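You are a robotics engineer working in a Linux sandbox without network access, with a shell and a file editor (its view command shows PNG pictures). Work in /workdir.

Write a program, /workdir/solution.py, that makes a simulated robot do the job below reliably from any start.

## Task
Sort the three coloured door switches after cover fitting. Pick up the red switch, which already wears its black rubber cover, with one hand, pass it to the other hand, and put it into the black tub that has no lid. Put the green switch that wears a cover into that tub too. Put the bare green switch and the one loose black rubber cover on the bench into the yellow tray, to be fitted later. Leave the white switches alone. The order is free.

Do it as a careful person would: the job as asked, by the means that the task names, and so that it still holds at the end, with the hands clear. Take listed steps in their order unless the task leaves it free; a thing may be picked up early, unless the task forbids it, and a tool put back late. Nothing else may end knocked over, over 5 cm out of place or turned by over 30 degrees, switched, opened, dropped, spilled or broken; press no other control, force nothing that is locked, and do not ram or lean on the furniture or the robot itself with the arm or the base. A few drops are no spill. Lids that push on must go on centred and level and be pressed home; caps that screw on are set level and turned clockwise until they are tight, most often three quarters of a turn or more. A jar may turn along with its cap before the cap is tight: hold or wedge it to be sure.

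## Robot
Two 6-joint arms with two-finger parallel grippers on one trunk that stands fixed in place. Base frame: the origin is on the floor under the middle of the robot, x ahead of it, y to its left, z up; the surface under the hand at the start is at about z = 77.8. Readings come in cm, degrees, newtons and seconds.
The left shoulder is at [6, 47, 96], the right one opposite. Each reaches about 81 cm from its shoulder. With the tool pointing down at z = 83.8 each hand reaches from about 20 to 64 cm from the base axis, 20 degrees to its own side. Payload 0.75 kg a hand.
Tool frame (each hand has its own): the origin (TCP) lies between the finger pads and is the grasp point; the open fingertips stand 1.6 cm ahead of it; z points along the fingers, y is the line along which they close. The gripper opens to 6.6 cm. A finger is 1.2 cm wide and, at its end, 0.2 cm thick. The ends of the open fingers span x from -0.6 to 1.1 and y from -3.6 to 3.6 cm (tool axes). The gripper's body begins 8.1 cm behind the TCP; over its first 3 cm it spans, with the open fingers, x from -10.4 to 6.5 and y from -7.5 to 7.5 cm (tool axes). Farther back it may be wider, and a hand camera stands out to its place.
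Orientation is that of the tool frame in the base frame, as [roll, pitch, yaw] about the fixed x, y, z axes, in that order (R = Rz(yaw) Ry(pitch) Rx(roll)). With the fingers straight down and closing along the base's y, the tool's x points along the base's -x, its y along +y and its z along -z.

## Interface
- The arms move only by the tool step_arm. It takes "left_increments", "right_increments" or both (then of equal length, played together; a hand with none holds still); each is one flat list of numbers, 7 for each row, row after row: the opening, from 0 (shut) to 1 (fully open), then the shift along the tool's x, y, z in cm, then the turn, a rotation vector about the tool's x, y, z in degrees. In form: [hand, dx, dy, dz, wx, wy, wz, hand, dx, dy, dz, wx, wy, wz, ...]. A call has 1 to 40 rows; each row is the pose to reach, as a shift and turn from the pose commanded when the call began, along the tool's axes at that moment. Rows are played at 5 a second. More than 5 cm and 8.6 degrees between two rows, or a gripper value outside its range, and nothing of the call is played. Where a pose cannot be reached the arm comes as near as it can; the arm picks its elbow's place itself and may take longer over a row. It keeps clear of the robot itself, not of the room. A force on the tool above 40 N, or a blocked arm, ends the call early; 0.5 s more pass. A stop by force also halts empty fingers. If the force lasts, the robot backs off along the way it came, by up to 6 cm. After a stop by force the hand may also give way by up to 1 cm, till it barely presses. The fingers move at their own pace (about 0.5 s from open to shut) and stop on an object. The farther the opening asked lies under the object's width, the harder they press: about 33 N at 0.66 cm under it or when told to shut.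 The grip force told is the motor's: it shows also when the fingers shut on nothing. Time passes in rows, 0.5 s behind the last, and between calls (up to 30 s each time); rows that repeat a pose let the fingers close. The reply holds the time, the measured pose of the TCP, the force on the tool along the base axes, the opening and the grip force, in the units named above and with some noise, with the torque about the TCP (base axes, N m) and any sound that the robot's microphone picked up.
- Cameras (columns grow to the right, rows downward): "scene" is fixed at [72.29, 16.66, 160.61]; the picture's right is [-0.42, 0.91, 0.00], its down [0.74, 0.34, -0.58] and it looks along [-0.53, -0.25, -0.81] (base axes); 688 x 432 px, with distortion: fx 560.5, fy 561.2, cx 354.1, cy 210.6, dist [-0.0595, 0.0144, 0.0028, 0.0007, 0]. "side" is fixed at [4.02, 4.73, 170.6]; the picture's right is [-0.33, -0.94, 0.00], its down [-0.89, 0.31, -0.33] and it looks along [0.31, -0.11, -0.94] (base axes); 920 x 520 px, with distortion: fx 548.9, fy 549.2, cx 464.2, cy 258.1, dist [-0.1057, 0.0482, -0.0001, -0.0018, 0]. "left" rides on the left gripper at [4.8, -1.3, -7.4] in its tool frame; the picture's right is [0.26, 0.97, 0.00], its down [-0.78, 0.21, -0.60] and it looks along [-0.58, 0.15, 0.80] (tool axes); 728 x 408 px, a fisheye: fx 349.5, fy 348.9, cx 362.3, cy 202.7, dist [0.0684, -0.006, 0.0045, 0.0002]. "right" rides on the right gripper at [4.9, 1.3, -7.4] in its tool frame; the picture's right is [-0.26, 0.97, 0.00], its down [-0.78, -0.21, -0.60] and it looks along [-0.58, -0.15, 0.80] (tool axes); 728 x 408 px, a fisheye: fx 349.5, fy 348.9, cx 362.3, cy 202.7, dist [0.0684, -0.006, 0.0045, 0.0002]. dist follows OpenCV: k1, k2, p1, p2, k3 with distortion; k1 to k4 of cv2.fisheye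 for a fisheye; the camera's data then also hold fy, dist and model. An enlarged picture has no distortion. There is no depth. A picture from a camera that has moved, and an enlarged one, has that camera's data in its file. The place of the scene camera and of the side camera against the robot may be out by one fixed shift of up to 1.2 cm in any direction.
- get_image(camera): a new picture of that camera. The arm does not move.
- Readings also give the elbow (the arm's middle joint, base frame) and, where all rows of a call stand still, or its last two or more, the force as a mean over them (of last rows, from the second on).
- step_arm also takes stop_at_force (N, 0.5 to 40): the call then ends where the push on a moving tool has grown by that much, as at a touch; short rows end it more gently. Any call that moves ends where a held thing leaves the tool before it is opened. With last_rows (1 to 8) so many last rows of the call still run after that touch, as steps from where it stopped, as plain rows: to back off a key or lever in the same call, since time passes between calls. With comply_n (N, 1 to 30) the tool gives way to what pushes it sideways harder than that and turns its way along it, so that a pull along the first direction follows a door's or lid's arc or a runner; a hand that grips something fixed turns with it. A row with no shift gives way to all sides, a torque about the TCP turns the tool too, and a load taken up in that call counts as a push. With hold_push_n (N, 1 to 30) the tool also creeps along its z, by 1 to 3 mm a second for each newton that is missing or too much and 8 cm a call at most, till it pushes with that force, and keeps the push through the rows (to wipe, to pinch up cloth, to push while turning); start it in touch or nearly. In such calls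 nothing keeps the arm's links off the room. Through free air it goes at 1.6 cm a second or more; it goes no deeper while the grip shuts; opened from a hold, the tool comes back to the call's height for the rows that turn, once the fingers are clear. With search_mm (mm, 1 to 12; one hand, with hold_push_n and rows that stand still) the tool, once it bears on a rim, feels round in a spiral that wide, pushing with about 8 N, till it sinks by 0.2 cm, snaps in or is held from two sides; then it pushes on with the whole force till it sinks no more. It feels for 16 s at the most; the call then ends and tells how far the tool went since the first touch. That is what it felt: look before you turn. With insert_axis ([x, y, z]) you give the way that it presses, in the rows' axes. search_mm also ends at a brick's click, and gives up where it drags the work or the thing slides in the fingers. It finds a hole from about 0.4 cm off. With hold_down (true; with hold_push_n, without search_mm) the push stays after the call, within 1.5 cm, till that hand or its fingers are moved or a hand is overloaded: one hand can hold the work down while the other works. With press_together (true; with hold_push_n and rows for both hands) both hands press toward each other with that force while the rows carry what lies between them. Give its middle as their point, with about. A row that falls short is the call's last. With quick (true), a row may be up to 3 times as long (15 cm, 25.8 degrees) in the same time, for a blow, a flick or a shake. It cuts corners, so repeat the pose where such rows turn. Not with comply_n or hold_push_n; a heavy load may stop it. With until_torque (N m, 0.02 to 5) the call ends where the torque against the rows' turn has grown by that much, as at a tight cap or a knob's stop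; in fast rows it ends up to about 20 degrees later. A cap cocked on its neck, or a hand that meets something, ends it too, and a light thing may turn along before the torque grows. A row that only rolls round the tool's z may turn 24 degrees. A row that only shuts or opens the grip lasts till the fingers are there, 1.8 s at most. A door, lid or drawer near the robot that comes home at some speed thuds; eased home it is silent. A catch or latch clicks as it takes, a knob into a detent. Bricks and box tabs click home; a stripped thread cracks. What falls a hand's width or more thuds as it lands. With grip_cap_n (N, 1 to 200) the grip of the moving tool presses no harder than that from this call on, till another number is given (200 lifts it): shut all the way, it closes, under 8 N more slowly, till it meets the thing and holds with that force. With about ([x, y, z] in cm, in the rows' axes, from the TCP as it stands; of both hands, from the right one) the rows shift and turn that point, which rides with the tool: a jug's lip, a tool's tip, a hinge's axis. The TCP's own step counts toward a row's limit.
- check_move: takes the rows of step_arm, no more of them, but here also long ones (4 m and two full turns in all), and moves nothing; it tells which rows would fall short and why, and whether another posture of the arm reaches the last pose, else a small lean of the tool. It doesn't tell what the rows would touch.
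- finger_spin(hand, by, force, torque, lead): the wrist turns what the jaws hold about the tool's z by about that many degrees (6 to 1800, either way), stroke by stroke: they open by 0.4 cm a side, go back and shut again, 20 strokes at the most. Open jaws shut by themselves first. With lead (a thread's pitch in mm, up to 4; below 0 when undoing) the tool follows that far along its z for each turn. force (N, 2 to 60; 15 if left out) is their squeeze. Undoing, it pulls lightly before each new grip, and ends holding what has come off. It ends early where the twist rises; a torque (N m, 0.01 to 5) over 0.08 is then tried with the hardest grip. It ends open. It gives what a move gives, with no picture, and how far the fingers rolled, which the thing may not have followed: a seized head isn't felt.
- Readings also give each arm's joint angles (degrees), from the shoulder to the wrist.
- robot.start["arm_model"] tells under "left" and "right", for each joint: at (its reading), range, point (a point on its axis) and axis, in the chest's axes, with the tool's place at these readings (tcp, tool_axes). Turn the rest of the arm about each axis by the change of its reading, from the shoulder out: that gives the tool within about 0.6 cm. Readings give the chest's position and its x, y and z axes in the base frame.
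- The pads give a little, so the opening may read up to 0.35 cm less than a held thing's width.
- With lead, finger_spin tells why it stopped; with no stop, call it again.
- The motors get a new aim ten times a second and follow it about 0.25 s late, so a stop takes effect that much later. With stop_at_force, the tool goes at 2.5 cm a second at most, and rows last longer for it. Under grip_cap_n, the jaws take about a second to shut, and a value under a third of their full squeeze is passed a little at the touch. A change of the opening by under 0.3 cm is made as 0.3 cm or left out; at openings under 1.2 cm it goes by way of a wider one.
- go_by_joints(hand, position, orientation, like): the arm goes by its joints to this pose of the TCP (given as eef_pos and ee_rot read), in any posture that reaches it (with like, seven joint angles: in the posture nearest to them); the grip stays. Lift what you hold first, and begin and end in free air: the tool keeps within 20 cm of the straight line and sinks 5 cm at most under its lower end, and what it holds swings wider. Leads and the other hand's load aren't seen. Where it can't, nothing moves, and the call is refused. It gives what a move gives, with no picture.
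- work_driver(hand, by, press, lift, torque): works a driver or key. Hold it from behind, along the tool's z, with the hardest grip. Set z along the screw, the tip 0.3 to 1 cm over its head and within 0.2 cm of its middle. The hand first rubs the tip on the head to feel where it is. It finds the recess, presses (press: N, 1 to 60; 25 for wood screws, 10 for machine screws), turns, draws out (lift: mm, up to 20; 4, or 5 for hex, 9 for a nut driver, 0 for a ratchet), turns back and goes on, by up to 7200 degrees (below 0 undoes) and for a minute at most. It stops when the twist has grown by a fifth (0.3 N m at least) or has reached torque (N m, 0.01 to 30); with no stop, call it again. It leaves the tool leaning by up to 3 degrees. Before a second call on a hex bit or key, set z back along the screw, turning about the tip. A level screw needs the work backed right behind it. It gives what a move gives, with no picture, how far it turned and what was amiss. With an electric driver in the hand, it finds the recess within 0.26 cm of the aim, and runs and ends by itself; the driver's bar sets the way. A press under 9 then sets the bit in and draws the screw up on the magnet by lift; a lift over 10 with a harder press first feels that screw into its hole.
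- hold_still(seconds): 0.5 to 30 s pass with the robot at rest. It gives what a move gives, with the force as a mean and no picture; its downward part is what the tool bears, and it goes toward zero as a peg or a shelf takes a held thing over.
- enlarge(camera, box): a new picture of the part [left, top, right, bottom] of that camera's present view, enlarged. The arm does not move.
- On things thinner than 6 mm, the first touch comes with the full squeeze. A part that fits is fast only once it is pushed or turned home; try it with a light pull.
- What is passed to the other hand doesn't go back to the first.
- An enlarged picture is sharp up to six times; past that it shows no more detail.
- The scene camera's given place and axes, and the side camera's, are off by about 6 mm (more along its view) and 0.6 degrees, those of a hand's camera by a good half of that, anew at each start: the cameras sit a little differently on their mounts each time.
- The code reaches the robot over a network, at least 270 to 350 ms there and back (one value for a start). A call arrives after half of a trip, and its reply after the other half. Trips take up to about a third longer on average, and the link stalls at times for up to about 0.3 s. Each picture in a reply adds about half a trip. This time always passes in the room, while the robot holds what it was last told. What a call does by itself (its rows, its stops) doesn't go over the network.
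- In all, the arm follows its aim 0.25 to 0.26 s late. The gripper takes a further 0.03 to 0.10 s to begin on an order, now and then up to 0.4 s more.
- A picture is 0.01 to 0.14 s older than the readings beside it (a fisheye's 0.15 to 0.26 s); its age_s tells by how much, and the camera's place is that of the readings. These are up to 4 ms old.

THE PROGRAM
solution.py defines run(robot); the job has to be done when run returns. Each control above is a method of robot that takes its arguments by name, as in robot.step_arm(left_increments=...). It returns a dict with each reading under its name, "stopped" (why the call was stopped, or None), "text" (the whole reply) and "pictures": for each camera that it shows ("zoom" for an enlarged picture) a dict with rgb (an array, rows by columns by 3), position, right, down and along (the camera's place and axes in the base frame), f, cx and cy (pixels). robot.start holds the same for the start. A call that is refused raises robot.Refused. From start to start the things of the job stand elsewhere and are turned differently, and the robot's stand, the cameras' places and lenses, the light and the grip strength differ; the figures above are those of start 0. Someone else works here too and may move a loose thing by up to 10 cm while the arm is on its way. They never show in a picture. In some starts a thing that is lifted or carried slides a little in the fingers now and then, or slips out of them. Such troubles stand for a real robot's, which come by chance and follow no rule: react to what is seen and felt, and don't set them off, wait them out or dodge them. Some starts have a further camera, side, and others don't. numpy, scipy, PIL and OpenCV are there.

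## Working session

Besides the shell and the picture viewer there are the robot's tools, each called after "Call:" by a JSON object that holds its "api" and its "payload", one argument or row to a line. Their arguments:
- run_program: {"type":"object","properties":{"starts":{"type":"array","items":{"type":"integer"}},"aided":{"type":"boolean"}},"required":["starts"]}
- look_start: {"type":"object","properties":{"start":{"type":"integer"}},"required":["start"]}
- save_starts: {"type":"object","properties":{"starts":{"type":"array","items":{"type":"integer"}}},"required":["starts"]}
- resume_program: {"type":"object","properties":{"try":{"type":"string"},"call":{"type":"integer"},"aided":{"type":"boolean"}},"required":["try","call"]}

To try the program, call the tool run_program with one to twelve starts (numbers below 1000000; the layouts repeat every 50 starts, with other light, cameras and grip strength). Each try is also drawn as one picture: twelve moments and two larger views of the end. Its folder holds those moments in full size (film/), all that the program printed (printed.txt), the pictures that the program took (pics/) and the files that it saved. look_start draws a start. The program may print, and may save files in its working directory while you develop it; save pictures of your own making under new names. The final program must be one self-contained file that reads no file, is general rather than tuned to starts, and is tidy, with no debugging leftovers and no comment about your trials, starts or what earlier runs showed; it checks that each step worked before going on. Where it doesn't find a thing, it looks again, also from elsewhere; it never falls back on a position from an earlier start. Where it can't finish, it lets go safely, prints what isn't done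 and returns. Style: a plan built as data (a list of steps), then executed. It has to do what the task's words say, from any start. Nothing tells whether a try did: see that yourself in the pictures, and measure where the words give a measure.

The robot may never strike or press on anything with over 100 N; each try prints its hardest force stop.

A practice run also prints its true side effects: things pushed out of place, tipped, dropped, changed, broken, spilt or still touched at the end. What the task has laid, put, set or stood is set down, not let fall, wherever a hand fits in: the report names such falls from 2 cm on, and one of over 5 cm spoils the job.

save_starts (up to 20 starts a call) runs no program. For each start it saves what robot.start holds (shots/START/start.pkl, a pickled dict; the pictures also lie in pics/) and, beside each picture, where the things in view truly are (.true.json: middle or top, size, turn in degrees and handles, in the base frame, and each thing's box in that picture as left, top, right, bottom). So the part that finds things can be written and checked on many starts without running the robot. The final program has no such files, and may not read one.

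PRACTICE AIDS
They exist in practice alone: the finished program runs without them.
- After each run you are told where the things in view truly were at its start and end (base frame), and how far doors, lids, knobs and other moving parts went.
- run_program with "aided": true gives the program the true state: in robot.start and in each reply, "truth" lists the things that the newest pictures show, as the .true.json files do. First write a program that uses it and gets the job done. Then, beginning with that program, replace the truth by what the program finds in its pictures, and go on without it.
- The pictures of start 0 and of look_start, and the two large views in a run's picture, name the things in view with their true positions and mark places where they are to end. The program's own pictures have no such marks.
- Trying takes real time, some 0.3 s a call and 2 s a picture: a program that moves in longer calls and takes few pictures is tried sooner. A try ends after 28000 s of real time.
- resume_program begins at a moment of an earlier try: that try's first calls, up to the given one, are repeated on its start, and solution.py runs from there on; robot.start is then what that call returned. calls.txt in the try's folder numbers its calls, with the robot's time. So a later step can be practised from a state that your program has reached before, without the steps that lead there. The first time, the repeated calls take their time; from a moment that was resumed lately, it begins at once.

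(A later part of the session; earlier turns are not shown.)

```bash
cd /workdir; cat src/e_job.py
```

```text
# ---------------------------------------------------------------- the job

Step = namedtuple("Step", "action part container", defaults=(None, None))
Sighting = namedtuple("Sighting", "pose camera")

TRIES = 7  # failures allowed for each part
PLAIN_GRIPS = {"body": 0, "middle": 0, "tab": 1.5, "socket": 1.5, "ends": 3.5}  # name: cost
PASSING_GRIPS = {"tab": 0}  # leaves the body free for the other hand
LOOKOUTS = np.array([(x, y, BENCH_Z + 1) for x in (32, 43, 54) for y in (3, -20, 26, -40, 44)])


def build_plan():
    """Sort each part, then look once more that none has been disturbed by a later one."""
    routes = [("bare green switch", "tray", ("pick", "put", "inspect")),
              ("loose cover", "tray", ("pick", "put", "inspect")),
              ("covered green switch", "tub", ("pick", "put", "inspect")),
              ("red switch", "tub", ("pick", "hand_over", "put", "inspect"))]
    sorting = [Step(action, part, container)
               for part, container, actions in routes for action in actions]
    review = [Step("inspect", part, container) for part, container, _ in routes[:-1]]
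    return [Step("prepare")] + sorting + review + [Step("clear_hands")]


class Job:
    """Carries out a plan. A step raises Failed if it did not work, and its part is begun again."""

    def __init__(self, robot, plan):
        self.plan, self.setbacks = plan, (Failed, robot.Refused)
        left, right = self.arms = Arm(robot, "left"), Arm(robot, "right")
        self.other = {left: right, right: left}
        self.eyes = {arm: HandCamera(robot, arm, self.other[arm]) for arm in self.arms}
        self.fixed = [Camera(robot, name, self.arms) for name in ("scene", "side")
                      if name in robot.start["pictures"]]
        self.containers = {}  # name: Sighting
        self.origins = {}  # part: the bench point it was first taken from
        self.stowed = {}  # part: (container, pose in that container)
        self.takers = {}  # part: the arm it has been passed to
        self.offsets = defaultdict(list)  # camera: where parts were gripped minus where it saw them
        self.false_leads = defaultdict(list)  # (part, camera): places a closer look ruled out
        self.failed_grasps = defaultdict(list)  # part: grasps that did not hold it

    def execute(self):
        """Work through the plan; give the steps that could not be done."""
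        queue, failures, undone = list(self.plan), Counter(), []
        while queue:
            step = queue.pop(0)
            try:
                getattr(self, step.action)(step)
            except self.setbacks as setback:
                print(f"{step.action} {step.part or ''}: {setback}")
                failures[step.part] += 1
                self.on_each_arm(Arm.withdraw)
                if failures[step.part] < TRIES:
                    before = self.plan[:self.plan.index(step)]
                    queue = [s for s in before if s.part and s.part == step.part] + [step] + queue
                else:
                    undone.append(step)
                    queue = [s for s in queue if s.part != step.part or s.part is None]
                    self.on_each_arm(self.put_back)
        return undone

    def on_each_arm(self, action):
        for arm in self.arms:
            try:
                action(arm)
            except self.setbacks as setback:
                print(f"{action.__name__}: {setback}")

    # ------------------------------------------------------------ finding things

    def holder(self, part):
        return next((arm for arm in self.arms if arm.load and arm.load.part == part), None)

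    def vantages(self, points=LOOKOUTS, distances=(22,)):
        """Cameras to look through: the fixed ones, then a free hand's over each of the points."""
        yield from self.fixed
        for distance, point in itertools.product(distances, points):
            for arm in sorted(self.arms, key=lambda arm: norm(arm.chain.shoulder - point)):
                lookout = plan_look(arm, point, distance) if arm.load is None else None
                if lookout is not None:
                    self.other[arm].park()
                    arm.set_opening(FULL_OPENING)
                    arm.travel(lookout)
                    yield self.eyes[arm]
                    break

    @staticmethod
    def identify(part, camera, spots):
        """Pose of a part that an enlarged view shows at one of the spots, or None."""
        poses = (recognise(part, spot, camera.close_view(spot)) for spot in spots[:3])
        return next((where for where in poses if where is not None), None)

    def find_part(self, part):
        for camera in self.vantages():
            ruled_out = self.false_leads[part, camera]
            spots = [spot for spot in spots_of(PARTS[part].colour, camera.view())
                     if all(norm(spot - lead) > SAME_SPOT for lead in ruled_out)]
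            where = self.identify(part, camera, spots)
            if where is not None:
                return Sighting(where, camera)
        self.false_leads.clear()
        raise Failed(f"no camera shows the {part}")

    def find_inside(self, part, name, near):
        """Rough pose of a part in a container's frame, or None; a hand looks in near the point."""
        shape, container, last = PARTS[part], CONTAINERS[name], self.containers[name].pose
        for camera in self.vantages([place(last, near)], (16, 24)):
            view = camera.view()
            fit = refine(container, last, view, (2, 2, 5, 2, 2, 0.4), reach=2.0)
            where = fit.pose if fit.score > GOOD_FIT else last
            spots = [spot for spot in spots_of(shape.colour, view)
                     if container.depth_inside(where, spot) > 0.7]
            if shape.colour == "black" and self.identify(part, camera, spots) is None:
                continue  # a dark patch may be a shadow
            if spots:
                return inv(where) @ shape.lying(shape.downs[0], 0, spots[0])
        return None

    def update_container(self, name, camera, view):
        """Confirm a container's place in a view or measure it anew; tell whether it was seen."""
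        shape, last = CONTAINERS[name], self.containers.get(name)
        if last and last.camera is camera and camera in self.fixed:
            fit = rate(shape, last.pose, view)
            if fit.score > 0.6 and fit.seen > 0.3:
                return True
        fit = measure_container(shape, view)
        if fit.score > GOOD_FIT and fit.seen > 0.55:
            end_for_end = last and last.pose[:3, 0] @ fit.pose[:3, 0] < 0
            where = fit.pose @ pose(turn(Z * 180)) if end_for_end else fit.pose
            self.containers[name] = Sighting(where, camera)
            return True
        return False

    def find_containers(self, names, cameras):
        for camera in cameras:
            view = camera.view()
            names = [name for name in names if not self.update_container(name, camera, view)]
            if not names:
                return True
        return False

    def container_pose(self, name, view=None):
        """A container's pose as the arms' readings have it, refined by a view from a hand."""
        where, camera = self.containers[name]
        where = shifted(where, np.median(self.offsets[camera] or [np.zeros(3)], axis=0))
        if view is not None:
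            fit = refine(CONTAINERS[name], where, view, (2, 2, 3, 1.2, 1.2, 0.4), reach=1.6)
            if fit.score > GOOD_FIT and fit.seen > 0.05:
                return fit.pose
        return where

    def contents(self, name, where):
        """Surface points of the parts that have been laid in a container."""
        return np.vstack([np.empty((0, 3))] + [
            place(where @ inside, PARTS[part].surface)
            for part, (container, inside) in self.stowed.items() if container == name])

    def obstacles(self, view=None):
        places = {name: self.container_pose(name, view) for name in CONTAINERS}
        return np.vstack([points for name, where in places.items() for points in
                          (place(where, CONTAINERS[name].surface), self.contents(name, where))])

    def measure(self, arm, part, expected):
        view = self.eyes[arm].close_view(place(expected, PARTS[part].centre))
        return measure_again(PARTS[part], expected, view)

    # ------------------------------------------------------------ gripping and letting go

    def close_in(self, arm, part, where, grasp):
        """Bring the open fingers round a part, measuring it anew as they come nearer."""
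        for standoff in (6, 2.5):
            arm.move(backed_off(where @ grasp.pose, standoff), pace=1.2, tolerance=0.3, passes=2)
            where, score, _ = self.measure(arm, part, where)
            if score < GOOD_FIT:
                raise Failed(f"the {part} is no longer where it was seen")
        touching = arm.ease_to(where @ grasp.pose)
        fit = self.measure(arm, part, where)
        if fit.score > GOOD_FIT and fit.seen > 0.3:
            where = fit.pose
        if arm.miss(where @ grasp.pose) > 0.9:
            raise Failed(f"the {arm.hand} fingers are not round the {part}")
        if arm.miss(where @ grasp.pose) > 0.3 and not touching:
            arm.ease_to(where @ grasp.pose)
        return where

    @staticmethod
    def grip(arm, part, where, grasp):
        inside, wanted = inv(arm.tool) @ where, grasp.grip.width
        arm.set_opening(0)
        width = arm.width
        if abs(width + 0.1 - wanted) > 0.3 + 0.1 * wanted:
            arm.set_opening(grasp.opening)
            raise Failed(f"the fingers shut to {width} cm on a part {wanted} cm wide")
        arm.load = Load(part, shifted(inside, -Y * place(inside, grasp.grip.point)[1]), wanted)

    def check_grip(self, arm):
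        """See how the load sits in the fingers now."""
        fit = self.measure(arm, arm.load.part, arm.tool @ arm.load.pose)
        if fit.score > GOOD_FIT and fit.seen > 0.3:
            arm.load = arm.load._replace(pose=inv(arm.tool) @ fit.pose)

    @staticmethod
    def set_down(arm, target):
        """Lower the load till it meets the surface and let go; give the pose it was left in."""
        arm.move(shifted(target, 1.8 * Z), pace=1.2, tolerance=0.5)
        for height in (0.6, 0, -0.6, -1.2):
            if arm.ease_to(shifted(target, height * Z)):
                break
        if arm.tool[2, 3] - target[2, 3] > 2:
            raise Failed(f"the {arm.hand} hand met something above the floor")
        where = arm.tool @ arm.load.pose
        arm.ease_to(shifted(arm.tool, 0.3 * Z))  # so that the opening fingers drag nothing along
        arm.release()
        return where

    def put_back(self, arm):
        """Lay a load that cannot be delivered where a part has lain."""
        if arm.load:
            spots = [(part != arm.load.part, spot) for part, spot in self.origins.items()]
            target, _ = plan_set_down(arm, spots, self.obstacles(), np.empty((0, 3)))
            if target is None:
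                raise Failed(f"there is no place to lay the {arm.load.part}")
            arm.travel(arm.raised(target))
            self.set_down(arm, target)
            arm.rise()

    # ------------------------------------------------------------ the steps

    def prepare(self, _):
        for arm in self.arms:
            arm.park()
            arm.set_opening(2.5)
            if self.eyes[arm].calibrate() < 0.5:
                raise Failed(f"the {arm.hand} camera does not show its fingers clearly")

    def clear_hands(self, _=None):
        for arm in self.arms:
            arm.park()

    def choose_picker(self, step, where, grips):
        """The arm that grasps the part best and can go on with it, and its grasp."""
        options = []
        for arm in [self.takers[step.part]] if step.part in self.takers else self.arms:
            grasp, cost = plan_grasp(arm, PARTS[step.part], where, grips, self.obstacles(),
                                     self.failed_grasps[step.part])
            carrier = self.other[arm] if grips is PASSING_GRIPS else arm
            distance = norm(self.containers[step.container].pose[:3, 3] - carrier.chain.shoulder)
            options.append((cost + max(distance - 60, 0), (arm, grasp)))
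        choice, _ = cheapest(options, lambda _: [])
        if choice is None:
            raise Failed(f"no hand that may take the {step.part} reaches it")
        return choice

    def pick(self, step):
        part, shape = step.part, PARTS[step.part]
        if self.holder(part) or part in self.stowed:
            return
        self.clear_hands()
        if not self.find_containers(CONTAINERS, self.vantages()):
            raise Failed("no camera shows both the tub and the tray")
        to_pass = step._replace(action="hand_over") in self.plan and part not in self.takers
        if part in self.origins and not to_pass:
            inside = self.find_inside(part, step.container, Z)
            if inside is not None:
                print(f"the {part} has come to lie in the {step.container} and is left there")
                self.stowed[part] = step.container, inside
                return
        seen, camera = self.find_part(part)
        grips = PASSING_GRIPS if to_pass else PLAIN_GRIPS
        arm, grasp = self.choose_picker(step, seen, grips)

        self.other[arm].park()
        arm.set_opening(FULL_OPENING)
        middle = place(seen, shape.centre)
        arm.travel(arm.raised(looking_at(middle, (seen @ grasp.pose)[:3, :3])))
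        view = self.eyes[arm].view()
        spots = sorted(spots_of(shape.colour, view), key=lambda spot: norm(spot - middle))
        spots = [spot for spot in spots[:2] if norm(spot - middle) < 6] + [middle]
        where = self.identify(part, self.eyes[arm], spots)
        if where is None:
            self.false_leads[part, camera].append(middle)
            raise Failed(f"the {arm.hand} camera does not show the {part} where it was seen")

        grasp, _ = plan_grasp(arm, shape, where, grips, self.obstacles(view),
                              self.failed_grasps[part])
        if grasp is None:
            raise Failed(f"there is no room for the fingers round the {part}")
        arm.set_opening(grasp.opening)
        arm.travel(arm.raised(backed_off(where @ grasp.pose, 7)))
        self.failed_grasps[part].append(grasp)
        where = self.close_in(arm, part, where, grasp)
        self.grip(arm, part, where, grasp)
        self.failed_grasps[part].pop()

        offset = place(where, shape.centre) - middle
        if camera in self.fixed and norm(offset) < 3.5 and norm(turn_between(seen, where)) < 15:
            self.offsets[camera].append(offset)
        self.origins.setdefault(part, np.r_[place(where, shape.centre)[:2], BENCH_Z])
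        arm.rise()
        self.check_grip(arm)

    def meeting_spots(self):
        """(cost, point) pairs over free bench, where a dropped part would be found again."""
        nearest_x = min(origin[0] for origin in self.origins.values())
        spots = []
        for x, y in itertools.product(nearest_x + np.array([0, 3, 6, 10]), range(-15, 22, 3)):
            spot = np.array([x, y, BENCH_Z])
            room = min(-CONTAINERS[name].depth_inside(self.container_pose(name), spot)
                       for name in CONTAINERS)
            far = max(norm(spot - arm.chain.shoulder) for arm in self.arms)
            spots.append((3 * ramp(room, 8, 0) ** 2 + far / 20, spot))
        return sorted(spots, key=lambda pair: pair[0])[:15]

    def hand_over(self, step):
        part, giver = step.part, self.holder(step.part)
        if part in self.takers:
            return
        taker = self.other[giver]
        meeting, _ = plan_meeting(giver, taker, self.meeting_spots(), self.obstacles(),
                                  self.failed_grasps[part])
        if meeting is None:
            raise Failed(f"the hands cannot meet at the {part}")
        where, grasp = meeting
        taker.park()
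        giver.travel(where @ inv(giver.load.pose))
        where = giver.tool @ giver.load.pose
        taker.set_opening(grasp.opening)
        taker.travel(looking_at(where[:3, 3], (where @ grasp.pose)[:3, :3]))
        view = self.eyes[taker].close_view(where[:3, 3], radius=7)
        fit = measure_again(PARTS[part], where, view, reach=4)
        if fit.score < GOOD_FIT:
            raise Failed(f"the {taker.hand} camera does not show the {part} in the other hand")
        try:
            self.grip(taker, part, self.close_in(taker, part, fit.pose, grasp), grasp)
        except Failed:
            self.failed_grasps[part].append(grasp)
            taker.move(backed_off(taker.tool, 8), pace=1.2)
            raise
        self.takers[part] = taker
        giver.release()
        giver.move(backed_off(giver.tool, 7), pace=1.0)
        giver.park()
        self.check_grip(taker)

    def hover(self, arm, name):
        """Carry the load over a container; give its pose and the tool's for laying the load."""
        container, (wrong,) = CONTAINERS[name], set(CONTAINERS) - {name}
        where = self.container_pose(name)
        for _ in range(4):
            contents = self.contents(name, where)
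            target, _ = plan_set_down(arm, spots_inside(container, where, not len(contents)),
                                      place(where, container.surface), contents)
            if target is None:
                raise Failed(f"the {arm.hand} hand cannot reach into the {name}")
            above, planned, held = arm.raised(target), where, arm.load.pose
            arm.travel(above, plan_bend(arm.tool[:3, 3], above[:3, 3], CONTAINERS[wrong],
                                        self.container_pose(wrong)))
            self.check_grip(arm)
            if not self.find_containers([name], self.fixed):
                arm.park()
                self.find_containers([name], self.vantages())
                arm.travel(above)
            where = self.container_pose(name, self.eyes[arm].view())
            shift = where[:3, 3] - planned[:3, 3]
            slide = np.abs(place(held, PARTS[arm.load.part].corners)
                           - place(arm.load.pose, PARTS[arm.load.part].corners)).max()
            if norm(shift) < 2.5 and abs(where[:3, 0] @ planned[:3, 0]) > 0.99 and slide < 0.6:
                return where, shifted(target, shift)
        raise Failed(f"the {name} is not seen twice in the same place")

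    def put(self, step):
        if step.part in self.stowed:
            return
        arm = self.holder(step.part)
        self.other[arm].park()
        where, target = self.hover(arm, step.container)
        arm.move(arm.raised(target), tolerance=0.6)
        self.stowed[step.part] = step.container, inv(where) @ self.set_down(arm, target)

    def inspect(self, step):
        """Make sure that the part lies in its container."""
        part, name = step.part, step.container
        self.clear_hands()
        self.find_containers([name], self.fixed)
        if self.find_inside(part, name, place(self.stowed[part][1], PARTS[part].centre)) is None:
            del self.stowed[part]
            raise Failed(f"the {part} is not seen in the {name}")


def run(robot):
    undone = Job(robot, build_plan()).execute()
    for step in undone:
        print(f"NOT DONE: {step.action} {step.part or ''}")
    if not undone:
        print("All four parts are sorted.")
```

```bash
cd /workdir; ls runs | tail -30; ls runs/018_start4232 | head -20; ls runs/018_start4232/pics | head -20; head -60 runs/018_start4232/trace.txt
```

```text
013_start32
013_start35
014_start27
014_start30
014_start33
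014_start34
014_start36
014_start37
015_start10037
015_start1028
015_start127
015_start20029
015_start238
015_start330
015_start4431
015_start55532
015_start633
015_start7734
015_start88835
015_start936
018_start1707
018_start1808
018_start1909
018_start2616
018_start3525
018_start3727
018_start3828
018_start4232
018_start4434
018_start4838
calls.txt
film
film.png
fit_001.jpg
fit_002.jpg
fit_003.jpg
fit_004.jpg
fit_005.jpg
fit_006.jpg
fit_007.jpg
fit_008.jpg
fit_009.jpg
fit_010.jpg
fit_011.jpg
fit_012.jpg
fit_013.jpg
fit_014.jpg
fit_015.jpg
fit_016.jpg
fit_017.jpg
000_left.json
000_left.png
000_right.json
000_right.png
000_scene.json
000_scene.png
000_side.json
000_side.png
004_left.json
004_left.png
009_right.json
009_right.png
010_scene.json
010_scene.png
011_side.json
011_side.png
016_left.json
016_left.png
021_right.json
021_right.png
[   0.0] cameras ['scene', 'right', 'left', 'side']
[   0.0] ===== prepare
[   5.9]    left opening 2.5 -> 2.5 force 0.0 F [7.3, -3.1, 1.0] [3.0, 2.8, 2.5]
[   5.9]    calib left 0.88 [0.07 0.11 0.44]
[  14.6]    right opening 2.5 -> 2.62 force 0.0 F [5.1, -1.4, 0.8] [8.3, 5.7, 0.7]
[  14.6]    calib right 0.90 [ 0.47  0.16 -0.61]
[  14.6] ===== pick bare green switch tray
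[  14.6]    #1 measure_container tub sc 0.90 seen 1.00 at [47.25  5.14 81.22] x [1.   0.01 0.01] y [-0.01  1.   -0.  ]
[  14.6]    #2 measure_container tray sc 0.90 seen 0.42 at [42.71 30.87 80.04] x [0.99 0.14 0.  ] y [-0.14  0.99  0.  ]
[  14.6]    #3 measure_container tray sc 0.00 seen 0.00 at [44.5  32.5  80.05] x [0.98 0.17 0.  ] y [-0.17  0.98  0.  ]
[  24.6]    #4 measure_container tray sc 0.80 seen 0.40 at [43.   33.86 80.05] x [0.99 0.13 0.  ] y [-0.13  0.99  0.  ]
[  34.5]    #5 measure_container tray sc 0.00 seen 0.42 at [ 47.04 -43.44  80.05] x [-0.87  0.5  -0.  ] y [-0.5  -0.87 -0.  ]
[  40.6]    #6 measure_container tray sc 0.86 seen 0.94 at [41.9  32.04 80.74] x [0.99 0.11 0.02] y [-0.11  0.99  0.01]
[  40.6]    #7 measure_lying bare green switch sc 0.84 seen 1.00 at [32.21 15.09 78.67] x [ 0.    1.   -0.01] y [-1.    0.    0.09]
[  40.6]    #8 measure_lying covered green switch sc 0.14 seen 1.00 at [32.99 15.36 79.01] x [0.02 1.   0.02] y [ 1.   -0.02 -0.08]
[  47.1]    #9 measure_lying bare green switch sc 0.78 seen 1.00 at [31.32 16.3  78.67] x [0.04 1.   0.04] y [-1.    0.03  0.06]
[  47.1]    #10 measure_lying covered green switch sc 0.20 seen 1.00 at [32.26 17.82 80.43] x [-0.16  0.24 -0.96] y [0.05 0.97 0.24]
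[  47.1]    #11 refine tub sc 0.99 seen 0.42 at [45.91  5.72 81.11] moved [-1.33  0.58 -0.11] rot [ 1. -0. -4.]
[  47.1]    #12 refine tray sc 0.51 seen 0.52 at [42.34 32.78 80.57] moved [ 0.43  0.75 -0.16] rot [-0. -1.  2.]
[  52.6]    left opening 4.3 -> 4.27 force 0.0 F [-5.0, 5.7, 1.0] [3.9, 3.5, -1.6]
[  54.5]    grasp left body axis [1. 0. 0.] along [ 0.  0. -1.] q [ 47.95  27.72 105.1    1.37  51.12  44.94]
[  58.0]    left at [33.05 17.   85.4 ] err [ 0.25  0.1  -0.05] rot 0.3 F [-9.9, 8.5, 1.9]
[  58.0]    #13 measure_again bare green switch sc 0.88 seen 1.00 at [30.98 16.14 78.33] moved [-0.33 -0.16 -0.33] rot [ 2.  0. -0.]
[  60.9]    left at [32.15 16.61 81.56] err [-0.13 -0.15 -0.08] rot 0.4 F [1.1, -0.6, 4.6]
[  60.9]    #14 measure_again bare green switch sc 0.82 seen 1.00 at [30.88 15.92 78.47] moved [-0.11 -0.23  0.14] rot [-1.  1. -0.]
[  63.9]    left ease [32.07 16.6  79.33] err [ 0.04 -0.13  0.08] rot 0.5 touch False F [3.5, -5.7, 10.6]
[  63.9]    #15 measure_again bare green switch sc 0.80 seen 1.00 at [30.74 15.8  78.49] moved [-0.14 -0.12  0.02] rot [-0. -0. -0.]
[  68.6]    left opening 0.0 -> 2.28 force 15.2 F [-0.2, 0.1, 7.9] [3.2, 1.0, -0.5]
[  71.5]    #16 measure_again bare green switch sc 0.72 seen 0.76 at [30.75 15.99 87.58] moved [0.01 0.05 0.06] rot [-0.  1.  0.]
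[  71.5] ===== put bare green switch tray
[  80.0]    #17 measure_again bare green switch sc 0.77 seen 0.77 at [39.01 32.44 88.03] moved [ 0.06 -0.01 -0.02] rot [-1. -0.  0.]
[  80.0]    #18 measure_container tray sc 0.93 seen 0.30 at [42.59 30.93 80.04] x [0.99 0.16 0.  ] y [-0.16  0.99  0.  ]
[  80.0]    #19 measure_container tray sc 0.19 seen 0.16 at [41.63 32.13 80.05] x [0.31 0.95 0.  ] y [-0.95  0.31  0.  ]
[  89.5]    #20 measure_container tray sc 0.90 seen 0.42 at [42.7  30.87 80.04] x [0.99 0.14 0.  ] y [-0.14  0.99  0.  ]
[  89.5]    #21 measure_container tray sc 0.00 seen 0.00 at [44.   32.5  80.05] x [0.98 0.17 0.  ] y [-0.17  0.98  0.  ]
[  95.6]    #22 measure_container tray sc 0.56 seen 0.65 at [41.66 34.13 80.04] x [ 1.    0.   -0.01] y [-0.  1. -0.]
[ 103.7]    #23 refine tray sc 0.87 seen 0.43 at [41.21 32.23 80.08] moved [-0.46 -1.9   0.04] rot [1. 0. 4.]
[ 103.7]    set_down [39.11 31.72 80.19] z [-0.21  0.   -0.98] q [ 22.28  25.95 107.5    5.3   57.8  -71.03] gap 2.6
[ 110.6]    left ease [39.13 31.54 80.86] err [ 0.02 -0.18  0.07] rot 0.5 touch False F [-11.0, 5.3, 3.8]
[ 112.3]    left ease [39.12 31.8  80.25] err [0.01 0.08 0.06] rot 0.3 touch False F [1.5, -1.6, 7.0]
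[ 115.2]    left ease [39.16 31.62 80.  ] err [ 0.05 -0.1   0.41] rot 0.4 touch True F [0.1, 1.2, 7.1]
[ 116.7]    left ease [39.17 31.64 80.27] err [ 0.01  0.02 -0.03] rot 0.4 touch False F [-0.4, -0.2, -8.6]
[ 118.3]    left opening 3.7 -> 3.67 force 0.2 F [4.0, 0.2, -6.9] [-1.4, -4.2, 0.8]
[ 118.3] ===== inspect bare green switch tray
[ 133.3]    #24 measure_container tray sc 0.90 seen 0.42 at [42.65 30.83 80.04] x [0.99 0.14 0.  ] y [-0.14  0.99  0.  ]
[ 133.3]    #25 measure_container tray sc 0.00 seen 0.00 at [44.5  32.   80.05] x [1. 0. 0.] y [0. 1. 0.]
[ 133.3]    #26 refine tray sc 0.16 seen 0.28 at [42.59 33.71 80.08] moved [ 0.92 -0.42  0.04] rot [-0.  0.  1.]
[ 133.3] ===== pick loose cover tray
[ 133.3]    #27 rate tub sc 0.90 seen 1.00 at [47.25  5.14 81.22] moved [0. 0. 0.] rot [0. 0. 0.]
[ 133.3]    #28 measure_container tray sc 0.90 seen 0.42 at [42.65 30.83 80.04] x [0.99 0.14 0.  ] y [-0.14  0.99  0.  ]
[ 133.3]    #29 measure_container tray sc 0.00 seen 0.00 at [44.5  32.   80.05] x [1. 0. 0.] y [0. 1. 0.]
[ 144.4]    #30 measure_container tray sc 0.81 seen 0.39 at [42.99 33.81 80.05] x [-0.99 -0.13 -0.  ] y [ 0.13 -0.99 -0.  ]
[ 152.8]    #31 measure_container tray sc 0.00 seen 0.43 at [ 46.96 -43.58  80.05] x [-0.87  0.5   0.  ] y [-0.5  -0.87  0.  ]
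[ 159.0]    #32 measure_container tray sc 0.82 seen 0.96 at [41.9  32.04 80.76] x [0.99 0.11 0.02] y [-0.11  0.99  0.01]
[ 159.0]    #33 measure_lying loose cover sc 0.91 seen 0.99 at [31.44  4.93 78.85] x [-0.    1.    0.01] y [-0.05 -0.01  1.  ]
[ 165.3]    #34 measure_lying loose cover sc 0.99 seen 1.00 at [30.8   5.98 78.84] x [0.04 1.   0.02] y [ 0.   -0.02  1.  ]
[ 165.3]    #35 refine tub sc 0.94 seen 0.88 at [46.05  5.43 81.82] moved [ 0.28 -0.42  0.78] rot [ 1. -2. -3.]
[ 165.3]    #36 refine tray sc 0.90 seen 0.29 at [42.67 32.44 80.89] moved [0.77 0.4  0.13] rot [0. 0. 0.]
[ 169.6]    left opening 4.1 -> 4.08 force 0.1 F [-2.0, 5.7, 1.9] [3.5, 3.3, -2.3]
[ 176.8]    grasp left middle axis [0. 0. 1.] along [ 0. -1.  0.] q [ 58.88  37.76  85.71  -0.63  57.72 146.68]
```

```bash
cd /workdir; cat src/b_vision.py
```

```text
# ---------------------------------------------------------------- pictures

def camera_pose(picture):
    axes = np.column_stack([picture["right"], picture["down"], picture["along"]])
    return pose(Rotation.from_matrix(axes).as_matrix(), picture["position"])


def white_balance(picture):
    """Channel gains that make the palest surfaces of a picture grey."""
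    pixels = picture["rgb"].reshape(-1, 3).astype(float)
    weakest = pixels.min(1)
    white = np.median(pixels[weakest >= np.percentile(weakest, 85)], axis=0)
    return white.mean() / white


class View:
    """A picture with its camera; `hidden` marks the pixels that the robot itself covers."""

    def __init__(self, picture, gains):
        self.pose = camera_pose(picture)
        self.focal = np.array([picture["f"], picture.get("fy", picture["f"])], float)
        self.middle = np.array([picture["cx"], picture["cy"]], float)
        self.fisheye = picture.get("model") == "fisheye"
        self.dist = np.array(picture.get("dist", np.zeros(5)), float)
        self.rgb = cv2.GaussianBlur((picture["rgb"] * gains).astype(np.float32), (0, 0), 0.8)
        self.level = max(np.percentile(self.rgb.max(2), 85), 60)
        self.hidden = np.zeros(self.rgb.shape[:2], np.uint8)
        self.maps = {}

    def shrunk(self, factor):
        small = copy.copy(self)
        small.rgb = cv2.resize(self.rgb, None, fx=factor, fy=factor, interpolation=cv2.INTER_AREA)
        small.hidden = cv2.resize(self.hidden, small.rgb.shape[1::-1],
                                  interpolation=cv2.INTER_NEAREST)
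        small.focal, small.middle = self.focal * factor, (self.middle + 0.5) * factor - 0.5
        small.maps = {}
        return small

    def local(self, points):
        return (np.asarray(points, float) - self.pose[:3, 3]) @ self.pose[:3, :3]

    def project(self, points):
        x, y, z = np.moveaxis(self.local(points), -1, 0)
        k = self.dist
        if self.fisheye:
            radius = np.hypot(x, y) + 1e-9
            off = np.arctan2(radius, z)
            gain = off * np.polyval([k[3], k[2], k[1], k[0], 1], np.minimum(off, 1.5) ** 2) / radius
            x, y = x * gain, y * gain
        else:
            x, y = x / np.maximum(z, 0.3), y / np.maximum(z, 0.3)
            square = np.minimum(x * x + y * y, 1.5)
            gain = np.polyval([k[4], k[1], k[0], 1], square)
            x, y = (x * gain + 2 * k[2] * x * y + k[3] * (square + 2 * x * x),
                    y * gain + 2 * k[3] * x * y + k[2] * (square + 2 * y * y))
        return np.stack([x, y], -1) * self.focal + self.middle

    def ray(self, pixel):
        undistort = cv2.fisheye.undistortPoints if self.fisheye else cv2.undistortPoints
        distorted = ((pixel - self.middle) / self.focal).reshape(1, 1, 2)
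        flat = undistort(distorted, np.eye(3), self.dist)
        return self.pose[:3, :3] @ unit(np.r_[flat.ravel(), 1])

    def at_height(self, pixel, height):
        ray, eye = self.ray(pixel), self.pose[:3, 3]
        return eye + ray * (height - eye[2]) / min(ray[2], -1e-3)

    def scale(self, point):
        """Pixels per cm at a point."""
        local = self.local(point)
        return self.focal[0] / (norm(local) if self.fisheye else max(local[2], 1))

    def sample(self, image, pixels, outside=0):
        return map_coordinates(image, [pixels[..., 1], pixels[..., 0]], cval=outside,
                               order=0 if image.dtype == np.uint8 else 1)

    def hide(self, solids):
        for points in solids:
            points = points[self.local(points)[:, 2] > 0.3]
            if len(points) > 2:
                hull = cv2.convexHull(np.round(self.project(points)).astype(np.int32))
                cv2.fillConvexPoly(self.hidden, hull, 1)
        self.hidden = cv2.dilate(self.hidden, np.ones((7, 7), np.uint8))

    def contrast(self, material):
        """A picture that steps up where the material begins."""
        if material not in self.maps:
            r, g, b = np.moveaxis(self.rgb / self.level, -1, 0)
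            self.maps[material] = {
                "red": lambda: r - np.maximum(g, b), "green": lambda: g - np.maximum(r, b),
                "yellow": lambda: np.minimum(r, g) - b,
                "black": lambda: -np.maximum(np.maximum(r, g), b)}[material]()
        return self.maps[material]

    def likeness(self, material):
        """How much each pixel looks like the material, from 0 to 1."""
        key = material, "likeness"
        if key not in self.maps:
            bright = -self.contrast("black")
            purity = self.contrast(material) / (bright + 0.08)
            if material == "black":
                tint = np.ptp(self.rgb, axis=2) / self.level
                self.maps[key] = ramp(bright, 0.65, 0.4) * ramp(tint, 0.2, 0.1)
            elif material == "red":
                self.maps[key] = ramp(purity, 0.15, 0.3) * (1 - self.likeness("yellow"))
            else:
                self.maps[key] = ramp(purity, 0.1, 0.25)
        return self.maps[key]

    def votes(self, material):
        """+1 where the material is seen, -1 where something else is, 0 where nothing can be."""
        likeness = self.likeness(material)
        seen = (self.hidden == 0) | ((likeness > 0.5) & (material != "black"))
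        return ((2 * likeness - 1) * seen).astype(np.float32)


# ---------------------------------------------------------------- fitting outlines

LABELS = {"black": 1, "metal": 2, "red": 3, "green": 3, "yellow": 3}
BLACK, METAL, COLOURED = 1, 2, 3
Border = namedtuple("Border", "points pixels normals cues")
Fit = namedtuple("Fit", "pose score seen")
GOOD_FIT = 0.45
SAME_SPOT = 2.8  # sightings closer together than this are of one thing


def widened(labels, size):
    return cv2.dilate(labels, np.ones((size, size), np.uint8)) > 0


def draw(pieces, where, view):
    """Paint the pieces' labels as the view would show them; also give each piece's outline."""
    labels = np.zeros_like(view.hidden)
    eye = place(inv(where), view.pose[:3, 3])[1]
    spacing = 4 / view.scale(where[:3, 3])
    loops = []
    for material, corners in sorted(pieces, key=lambda p: -np.abs(p[1][:, 1] - eye).min()):
        local = view.local(place(where, corners))
        flat = (local[:, :2] / np.maximum(local[:, 2:], 0.3)).astype(np.float32)
        hull = corners[cv2.convexHull(flat, returnPoints=False)[:, 0]]
        loop = along_loop(hull, spacing)
        polygon = view.project(place(where, loop if view.fisheye and len(loop) > 40 else hull))
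        cv2.fillPoly(labels, [np.round(polygon * 16).astype(np.int32)], LABELS[material], shift=4)
        loops.append((LABELS[material], loop))
    return labels, loops


def border(shape, where, view):
    """Points where an edge should show. Cues: 0 colour ends, 1 colour begins, 2 black ends."""
    labels, loops = draw(shape.pieces, where, view)
    found = []
    for label, points in loops:
        pixels = view.project(place(where, points))
        step = np.roll(pixels, -1, 0) - np.roll(pixels, 1, 0)
        normals = step[:, ::-1] * (1, -1) / (norm(step, axis=1, keepdims=True) + 1e-9)
        inner = view.sample(labels, pixels - 2 * normals)
        outer = view.sample(labels, pixels + 2.5 * normals, outside=label)
        cues = np.where(label == COLOURED, 0, np.where(outer == COLOURED, 1, 2))
        keep = (inner == label) & (outer != label) & ((cues < 2) | (inner + outer == BLACK))
        found.append([a[keep] for a in (points, pixels, normals, cues)])
    return Border(*map(np.concatenate, zip(*found))), labels


def find_edges(edge, colour, view, reach):
    """Offset along the normal to the best edge within reach (pixels), and that edge's strength."""
    offsets = np.arange(-np.ceil(reach) - 2, np.ceil(reach) + 3)
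    lines = edge.pixels[:, None] + edge.normals[:, None] * offsets[:, None]
    profile = view.sample(view.contrast(colour), lines, np.nan)
    profile[edge.cues == 1] *= -1
    profile[edge.cues == 2] = view.sample(view.contrast("black"), lines[edge.cues == 2], np.nan)
    profile[view.sample(view.hidden, lines) > 0] = np.nan
    drop, offsets = np.nan_to_num(profile[:, :-2] - profile[:, 2:]), offsets[1:-1]
    best = 1 + np.argmax((drop * np.exp(-0.7 * (offsets / reach) ** 2))[:, 1:-1], axis=1)
    before, peak, after = (drop[np.arange(len(best)), best + i] for i in (-1, 0, 1))
    fine = np.clip(0.5 * (before - after) / np.minimum(before - 2 * peak + after, -1e-6), -1, 1)
    in_sight = view.sample(view.hidden, edge.pixels, outside=1) == 0
    return offsets[best] + fine, ramp(peak, 0.02, 0.12) * in_sight


def nudged(where, pivot, step):
    """The pose turned by step[:3] about one of its own points and shifted by step[3:]."""
    point = place(where, pivot)
    return pose(turn(step[:3]), point + step[3:]) @ shifted(where, -point)


def edge_equations(edge, colour, where, pivot, view, reach):
    """Weighted linear equations for the nudge that lays a border on the picture's edges."""
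    offsets, strength = find_edges(edge, colour, view, reach)
    moved = [view.project(place(nudged(where, pivot, step), edge.points))
             for step in np.eye(6) / 100]
    slopes = np.stack([((m - edge.pixels) * edge.normals).sum(1) * 100 for m in moved], axis=1)
    weights = strength / np.sqrt(1 + (3 * offsets / reach) ** 2) / max(reach / 3, 1)
    return slopes * weights[:, None], offsets * weights


def solve_nudge(equations, where, expected, pivot, doubt):
    """Least squares over the edges and over the expected pose, whose spread is `doubt`."""
    pull = np.r_[turn_between(where, expected), place(expected, pivot) - place(where, pivot)]
    rows = np.vstack([slopes for slopes, _ in equations] + [np.diag(3 / np.array(doubt))])
    wants = np.concatenate([offsets for _, offsets in equations] + [3 * pull / doubt])
    return nudged(where, pivot, np.linalg.lstsq(rows, wants, rcond=None)[0])


def refine(shape, expected, view, doubt, reach=0.35):
    where, scale = expected, view.scale(place(expected, shape.centre))
    for share in (1, 1, 0.8, 0.6, 0.5, 0.4, 0.3, 0.25, 0.2, 0.2):
        edge, _ = border(shape, where, view)
        if len(edge.points) < 12:
            break
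        equations = edge_equations(edge, shape.colour, where, shape.centre, view,
                                   max(reach * share * scale, 2.5))
        where = solve_nudge([equations], where, expected, shape.centre, doubt)
    return rate(shape, where, view)


def rate(shape, where, view):
    """Score from 0 to 1 for how well the picture bears a pose out, and the share that is seen."""
    edge, labels = border(shape, where, view)
    scale = view.scale(place(where, shape.centre))
    slack = max(0.01 * shape.size * scale, 1.5)
    within, beyond = (edge.pixels + side * 2 * slack * edge.normals for side in (-1, 1))
    black = view.likeness("black")
    on_black = np.minimum(view.sample(black, within), view.sample(black, beyond)) > 0.8
    offsets, strength = find_edges(edge, shape.colour, view, 2.5 * slack)
    sharp = (np.abs(offsets) < slack) & (strength > 0.3)
    in_sight = np.maximum(*(view.sample(view.hidden, p, 1) for p in (edge.pixels, beyond))) == 0
    telling = in_sight & (sharp | ~(on_black & (edge.cues == 2)))
    if telling.sum() < 12:
        return Fit(where, 0.0, 0.0)
    score, visible = sharp[telling].mean(), view.hidden == 0
    if shape.colour != "black":
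        near = widened(labels, int(scale * 1.5) + 1) & visible
        drawn, shown = labels[near] == COLOURED, view.likeness(shape.colour)[near]
        score *= np.minimum(drawn, shown).sum() / max(np.maximum(drawn, shown).sum(), 1)
    if not isinstance(shape, Container):
        showing = labels * visible
        wrong = (1 - black)[showing == BLACK].sum() + black[showing == METAL].sum()
        score *= 1 - wrong / max(np.count_nonzero(showing), 1)
    length = sum(len(loop) for _, loop in draw(shape.pieces, where, view)[1])
    return Fit(where, score, telling.sum() / (length if len(shape.pieces) == 1 else len(telling)))


def slide_to_match(shape, where, view, reach):
    """Shift a pose across the line of sight to where its painted areas agree best."""
    centre = place(where, shape.centre)
    scale, pixel = view.scale(centre), view.project(centre)
    labels, _ = draw(shape.pieces, where, view)
    size, play = 2 * int(0.7 * shape.size * scale) + 1, int(reach * scale)
    x, y = np.round(pixel).astype(int)

    def window(image, side):
        shift = np.float32([[1, 0, side // 2 - x], [0, 1, side // 2 - y]])
        return cv2.warpAffine(image, shift, (side, side), flags=cv2.INTER_NEAREST)

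    labels = window(labels, size)
    halo = widened(labels, 7)
    stencils = {"black": (labels == BLACK) - 0.7 * (halo & (labels == 0))}
    if shape.colour != "black":
        stencils[shape.colour] = 2.0 * (labels == COLOURED) - (halo & (labels != COLOURED))
    agreement = 0
    for material, stencil in stencils.items():
        votes, stencil = window(view.votes(material), size + 2 * play), stencil.astype(np.float32)
        agreement += cv2.matchTemplate(votes, np.maximum(stencil, 0), cv2.TM_CCORR)
        agreement += cv2.matchTemplate(np.maximum(votes, 0), np.minimum(stencil, 0), cv2.TM_CCORR)
    _, best, _, corner = cv2.minMaxLoc(agreement)
    eye = view.pose[:3, 3]
    moved = eye + view.ray(pixel + corner - play) * norm(centre - eye)
    return best, shifted(where, moved - centre)


def coarse(view, point):
    return view.shrunk(min(1.0, 13 / view.scale(point)))


def merit(fit):
    """Ranks fits to one picture: an outline that hides in black areas counts for less."""
    return fit.score * (0.3 + 0.7 * fit.seen)


def grounded(shape, fit, view):
    """Slide a fit along the line of sight onto the bench; a long way there speaks against it."""
    sight = place(fit.pose, shape.centre) - view.pose[:3, 3]
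    share = (BENCH_Z - place(fit.pose, shape.corners)[:, 2].min()) / sight[2]
    return Fit(shifted(fit.pose, share * sight), fit.score * np.exp(-(share / 0.15) ** 2), fit.seen)


def measure_lying(shape, spot, view):
    """Best fit of a part that lies near a spot, whichever way it is turned."""
    small, doubt = coarse(view, spot), (4, 4, 10, 2, 2, 1)
    fits = []
    for down in shape.downs:
        guesses = [slide_to_match(shape, shape.lying(down, yaw, spot), small, 2.0)
                   for yaw in range(0, 360, 15)]
        guesses = [guess for _, guess in sorted(guesses, key=lambda g: -g[0])]
        runner_up = next(g for g in guesses if norm(turn_between(g, guesses[0])) > 50)
        fits += [refine(shape, guess, view, doubt) for guess in (guesses[0], runner_up)]
    fits.sort(key=lambda fit: -merit(grounded(shape, fit, view)))
    fits += [refine(shape, fit.pose, view, doubt) for fit in fits[:2]]
    return max((grounded(shape, fit, view) for fit in fits), key=merit)


def measure_again(shape, expected, view, reach=1.5):
    """Fit a part whose pose is roughly known."""
    _, guess = slide_to_match(shape, expected, coarse(view, expected[:3, 3]), reach)
    doubt = (4, 4, 4, 0.7, 0.7, 0.7)
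    return max((refine(shape, start, view, doubt) for start in (expected, guess)), key=merit)


def sits_on_switch(cover, view):
    """Whether a switch's body, of any colour, shows at a cover that does not lie flat."""
    if angle(cover[:3, 1], Z) < 15:
        return False
    switch, _ = draw(PARTS["red switch"].pieces, cover, view)
    alone, _ = draw(PARTS["loose cover"].pieces, cover, view)
    in_front, beside = (switch == COLOURED) & (alone > 0), (switch == COLOURED) & (alone == 0)
    if in_front.sum() > beside.sum():
        return view.likeness("black")[in_front].mean() < 0.7
    if not beside.any():
        return True
    ring = widened(switch, int(2 * view.scale(cover[:3, 3])) + 1) & (switch == 0)
    tint = np.median(view.rgb[beside], axis=0) - np.median(view.rgb[ring], axis=0)
    return norm(tint) > 0.2 * view.level


def recognise(part, spot, view):
    """Pose of this very part at a spot, or None.

    The outlines of a bare switch and of a loose cover also fit one half of a covered switch each,
    and the cover's fits any black corner; such matches are turned down.
    """
    fit = measure_lying(PARTS[part], spot, view)
    middle = place(fit.pose, PARTS[part].centre)
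    if merit(fit) < GOOD_FIT or norm(middle - spot) > SAME_SPOT:
        return None
    if part == "loose cover" and (fit.seen < 0.65 or sits_on_switch(fit.pose, view)):
        return None
    if (part == "bare green switch"
            and measure_lying(PARTS["covered green switch"], middle, view).score > GOOD_FIT):
        return None
    return fit.pose


def spots_of(colour, view):
    """Places on the bench where a patch of a part's size shows, the most promising first."""
    likeness = view.likeness(colour) * (view.hidden == 0 if colour == "black" else 1)
    _, patches, stats, middles = cv2.connectedComponentsWithStats((likeness > 0.5).astype(np.uint8))
    clutter = np.maximum(likeness, 5 * np.maximum(view.likeness("red"), view.likeness("green")))
    least, most, longest = (3.5, 17, 7.5) if colour == "black" else (1.0, 13, 6.5)
    found = []
    for i in np.flatnonzero(stats[1:, 4] > 12) + 1:
        spot = view.at_height(middles[i], BENCH_Z + 1)
        scale = view.scale(spot)
        area, extent = stats[i, 4] / scale ** 2, stats[i, 2:4].max() / scale
        if in_work_area(spot) and least < area < most and extent < longest:
            distance = cv2.distanceTransform((patches != i).astype(np.uint8), cv2.DIST_L2, 3)
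            doubt = (clutter[(distance > 0) & (distance < 1.5 * scale)].sum() if colour == "black"
                     else -view.contrast(colour)[patches == i].sum())
            found.append((doubt / scale ** 2, spot))
    return [spot for _, spot in sorted(found, key=lambda pair: pair[0])]


def measure_container(shape, view):
    """Search the whole work area for a container, then fit its outline."""
    (x0, x1), (y0, y1) = WORK_AREA
    cell, margin = 0.5, 14
    xs, ys = np.arange(x0 - margin, x1 + margin, cell), np.arange(y0 - margin, y1 + margin, cell)
    grid = np.stack(np.meshgrid(xs, ys, [BENCH_Z], indexing="ij"), -1)[:, :, 0]
    votes = view.votes(shape.colour)
    low, high = (view.sample(votes, view.project(grid + Z * z)) for z in (0, shape.height))
    offsets = np.mgrid[-margin:margin + cell:cell, -margin:margin + cell:cell].transpose(1, 2, 0)
    allowed = np.outer((xs > x0 + 6) & (xs < x1), (ys > y0) & (ys < y1))
    guesses = []
    for yaw in range(0, 180, 10):
        depth = (shape.half - np.abs(offsets @ turn(Z * yaw)[:2, :2])).min(-1)
        lip, base, ring = ((depth > a) & (depth < b) for a, b in ((0.2, 2), (0.8, 3), (-2.5, -0.5)))
        agreement = (cv2.filter2D(high, -1, lip / lip.sum() - ring / ring.sum())
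                     + cv2.filter2D(low, -1, base / base.sum())) * allowed
        best = np.unravel_index(agreement.argmax(), agreement.shape)
        guesses.append((agreement[best], pose(turn(Z * yaw), grid[best])))
    guesses.sort(key=lambda g: -g[0])
    doubt = (1, 1, 20, 5, 5, 0.3)
    return max((refine(shape, guess, view, doubt, 2.0) for _, guess in guesses[:3]), key=merit)


def calibrate_on_fingers(sights):
    """Where the fingers really are for a hand camera, from (view in the tool frame, opening) pairs.

    Gives that pose and the share of the fingers' edges which bear it out.
    """
    where, eye = np.eye(4), sights[0][0].pose[:3, 3]
    for reach in (50, 40, 30, 25, 20, 15, 12, 10, 8, 6, 4, 4):
        equations, sharp = [], []
        for view, opening in sights:
            blades = Shape([("black", blade) for blade in both_fingers(BLADE, opening)], "black")
            edge, _ = border(blades, where, view)
            x, _, z = edge.points.T
            modelled = (z > -2.2) | ((z > -5.5) & (x < 0.3 * z))
            edge = Border(*(a[modelled] for a in edge))
            equations.append(edge_equations(edge, "black", where, eye, view, reach))
            offsets, strength = find_edges(edge, "black", view, reach)
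            sharp.append((np.abs(offsets) < 1.5) & (strength > 0.3))
        where = solve_nudge(equations, where, np.eye(4), eye, (0.5, 0.5, 0.5, 1, 1, 1))
    return where, np.concatenate(sharp).mean()
```

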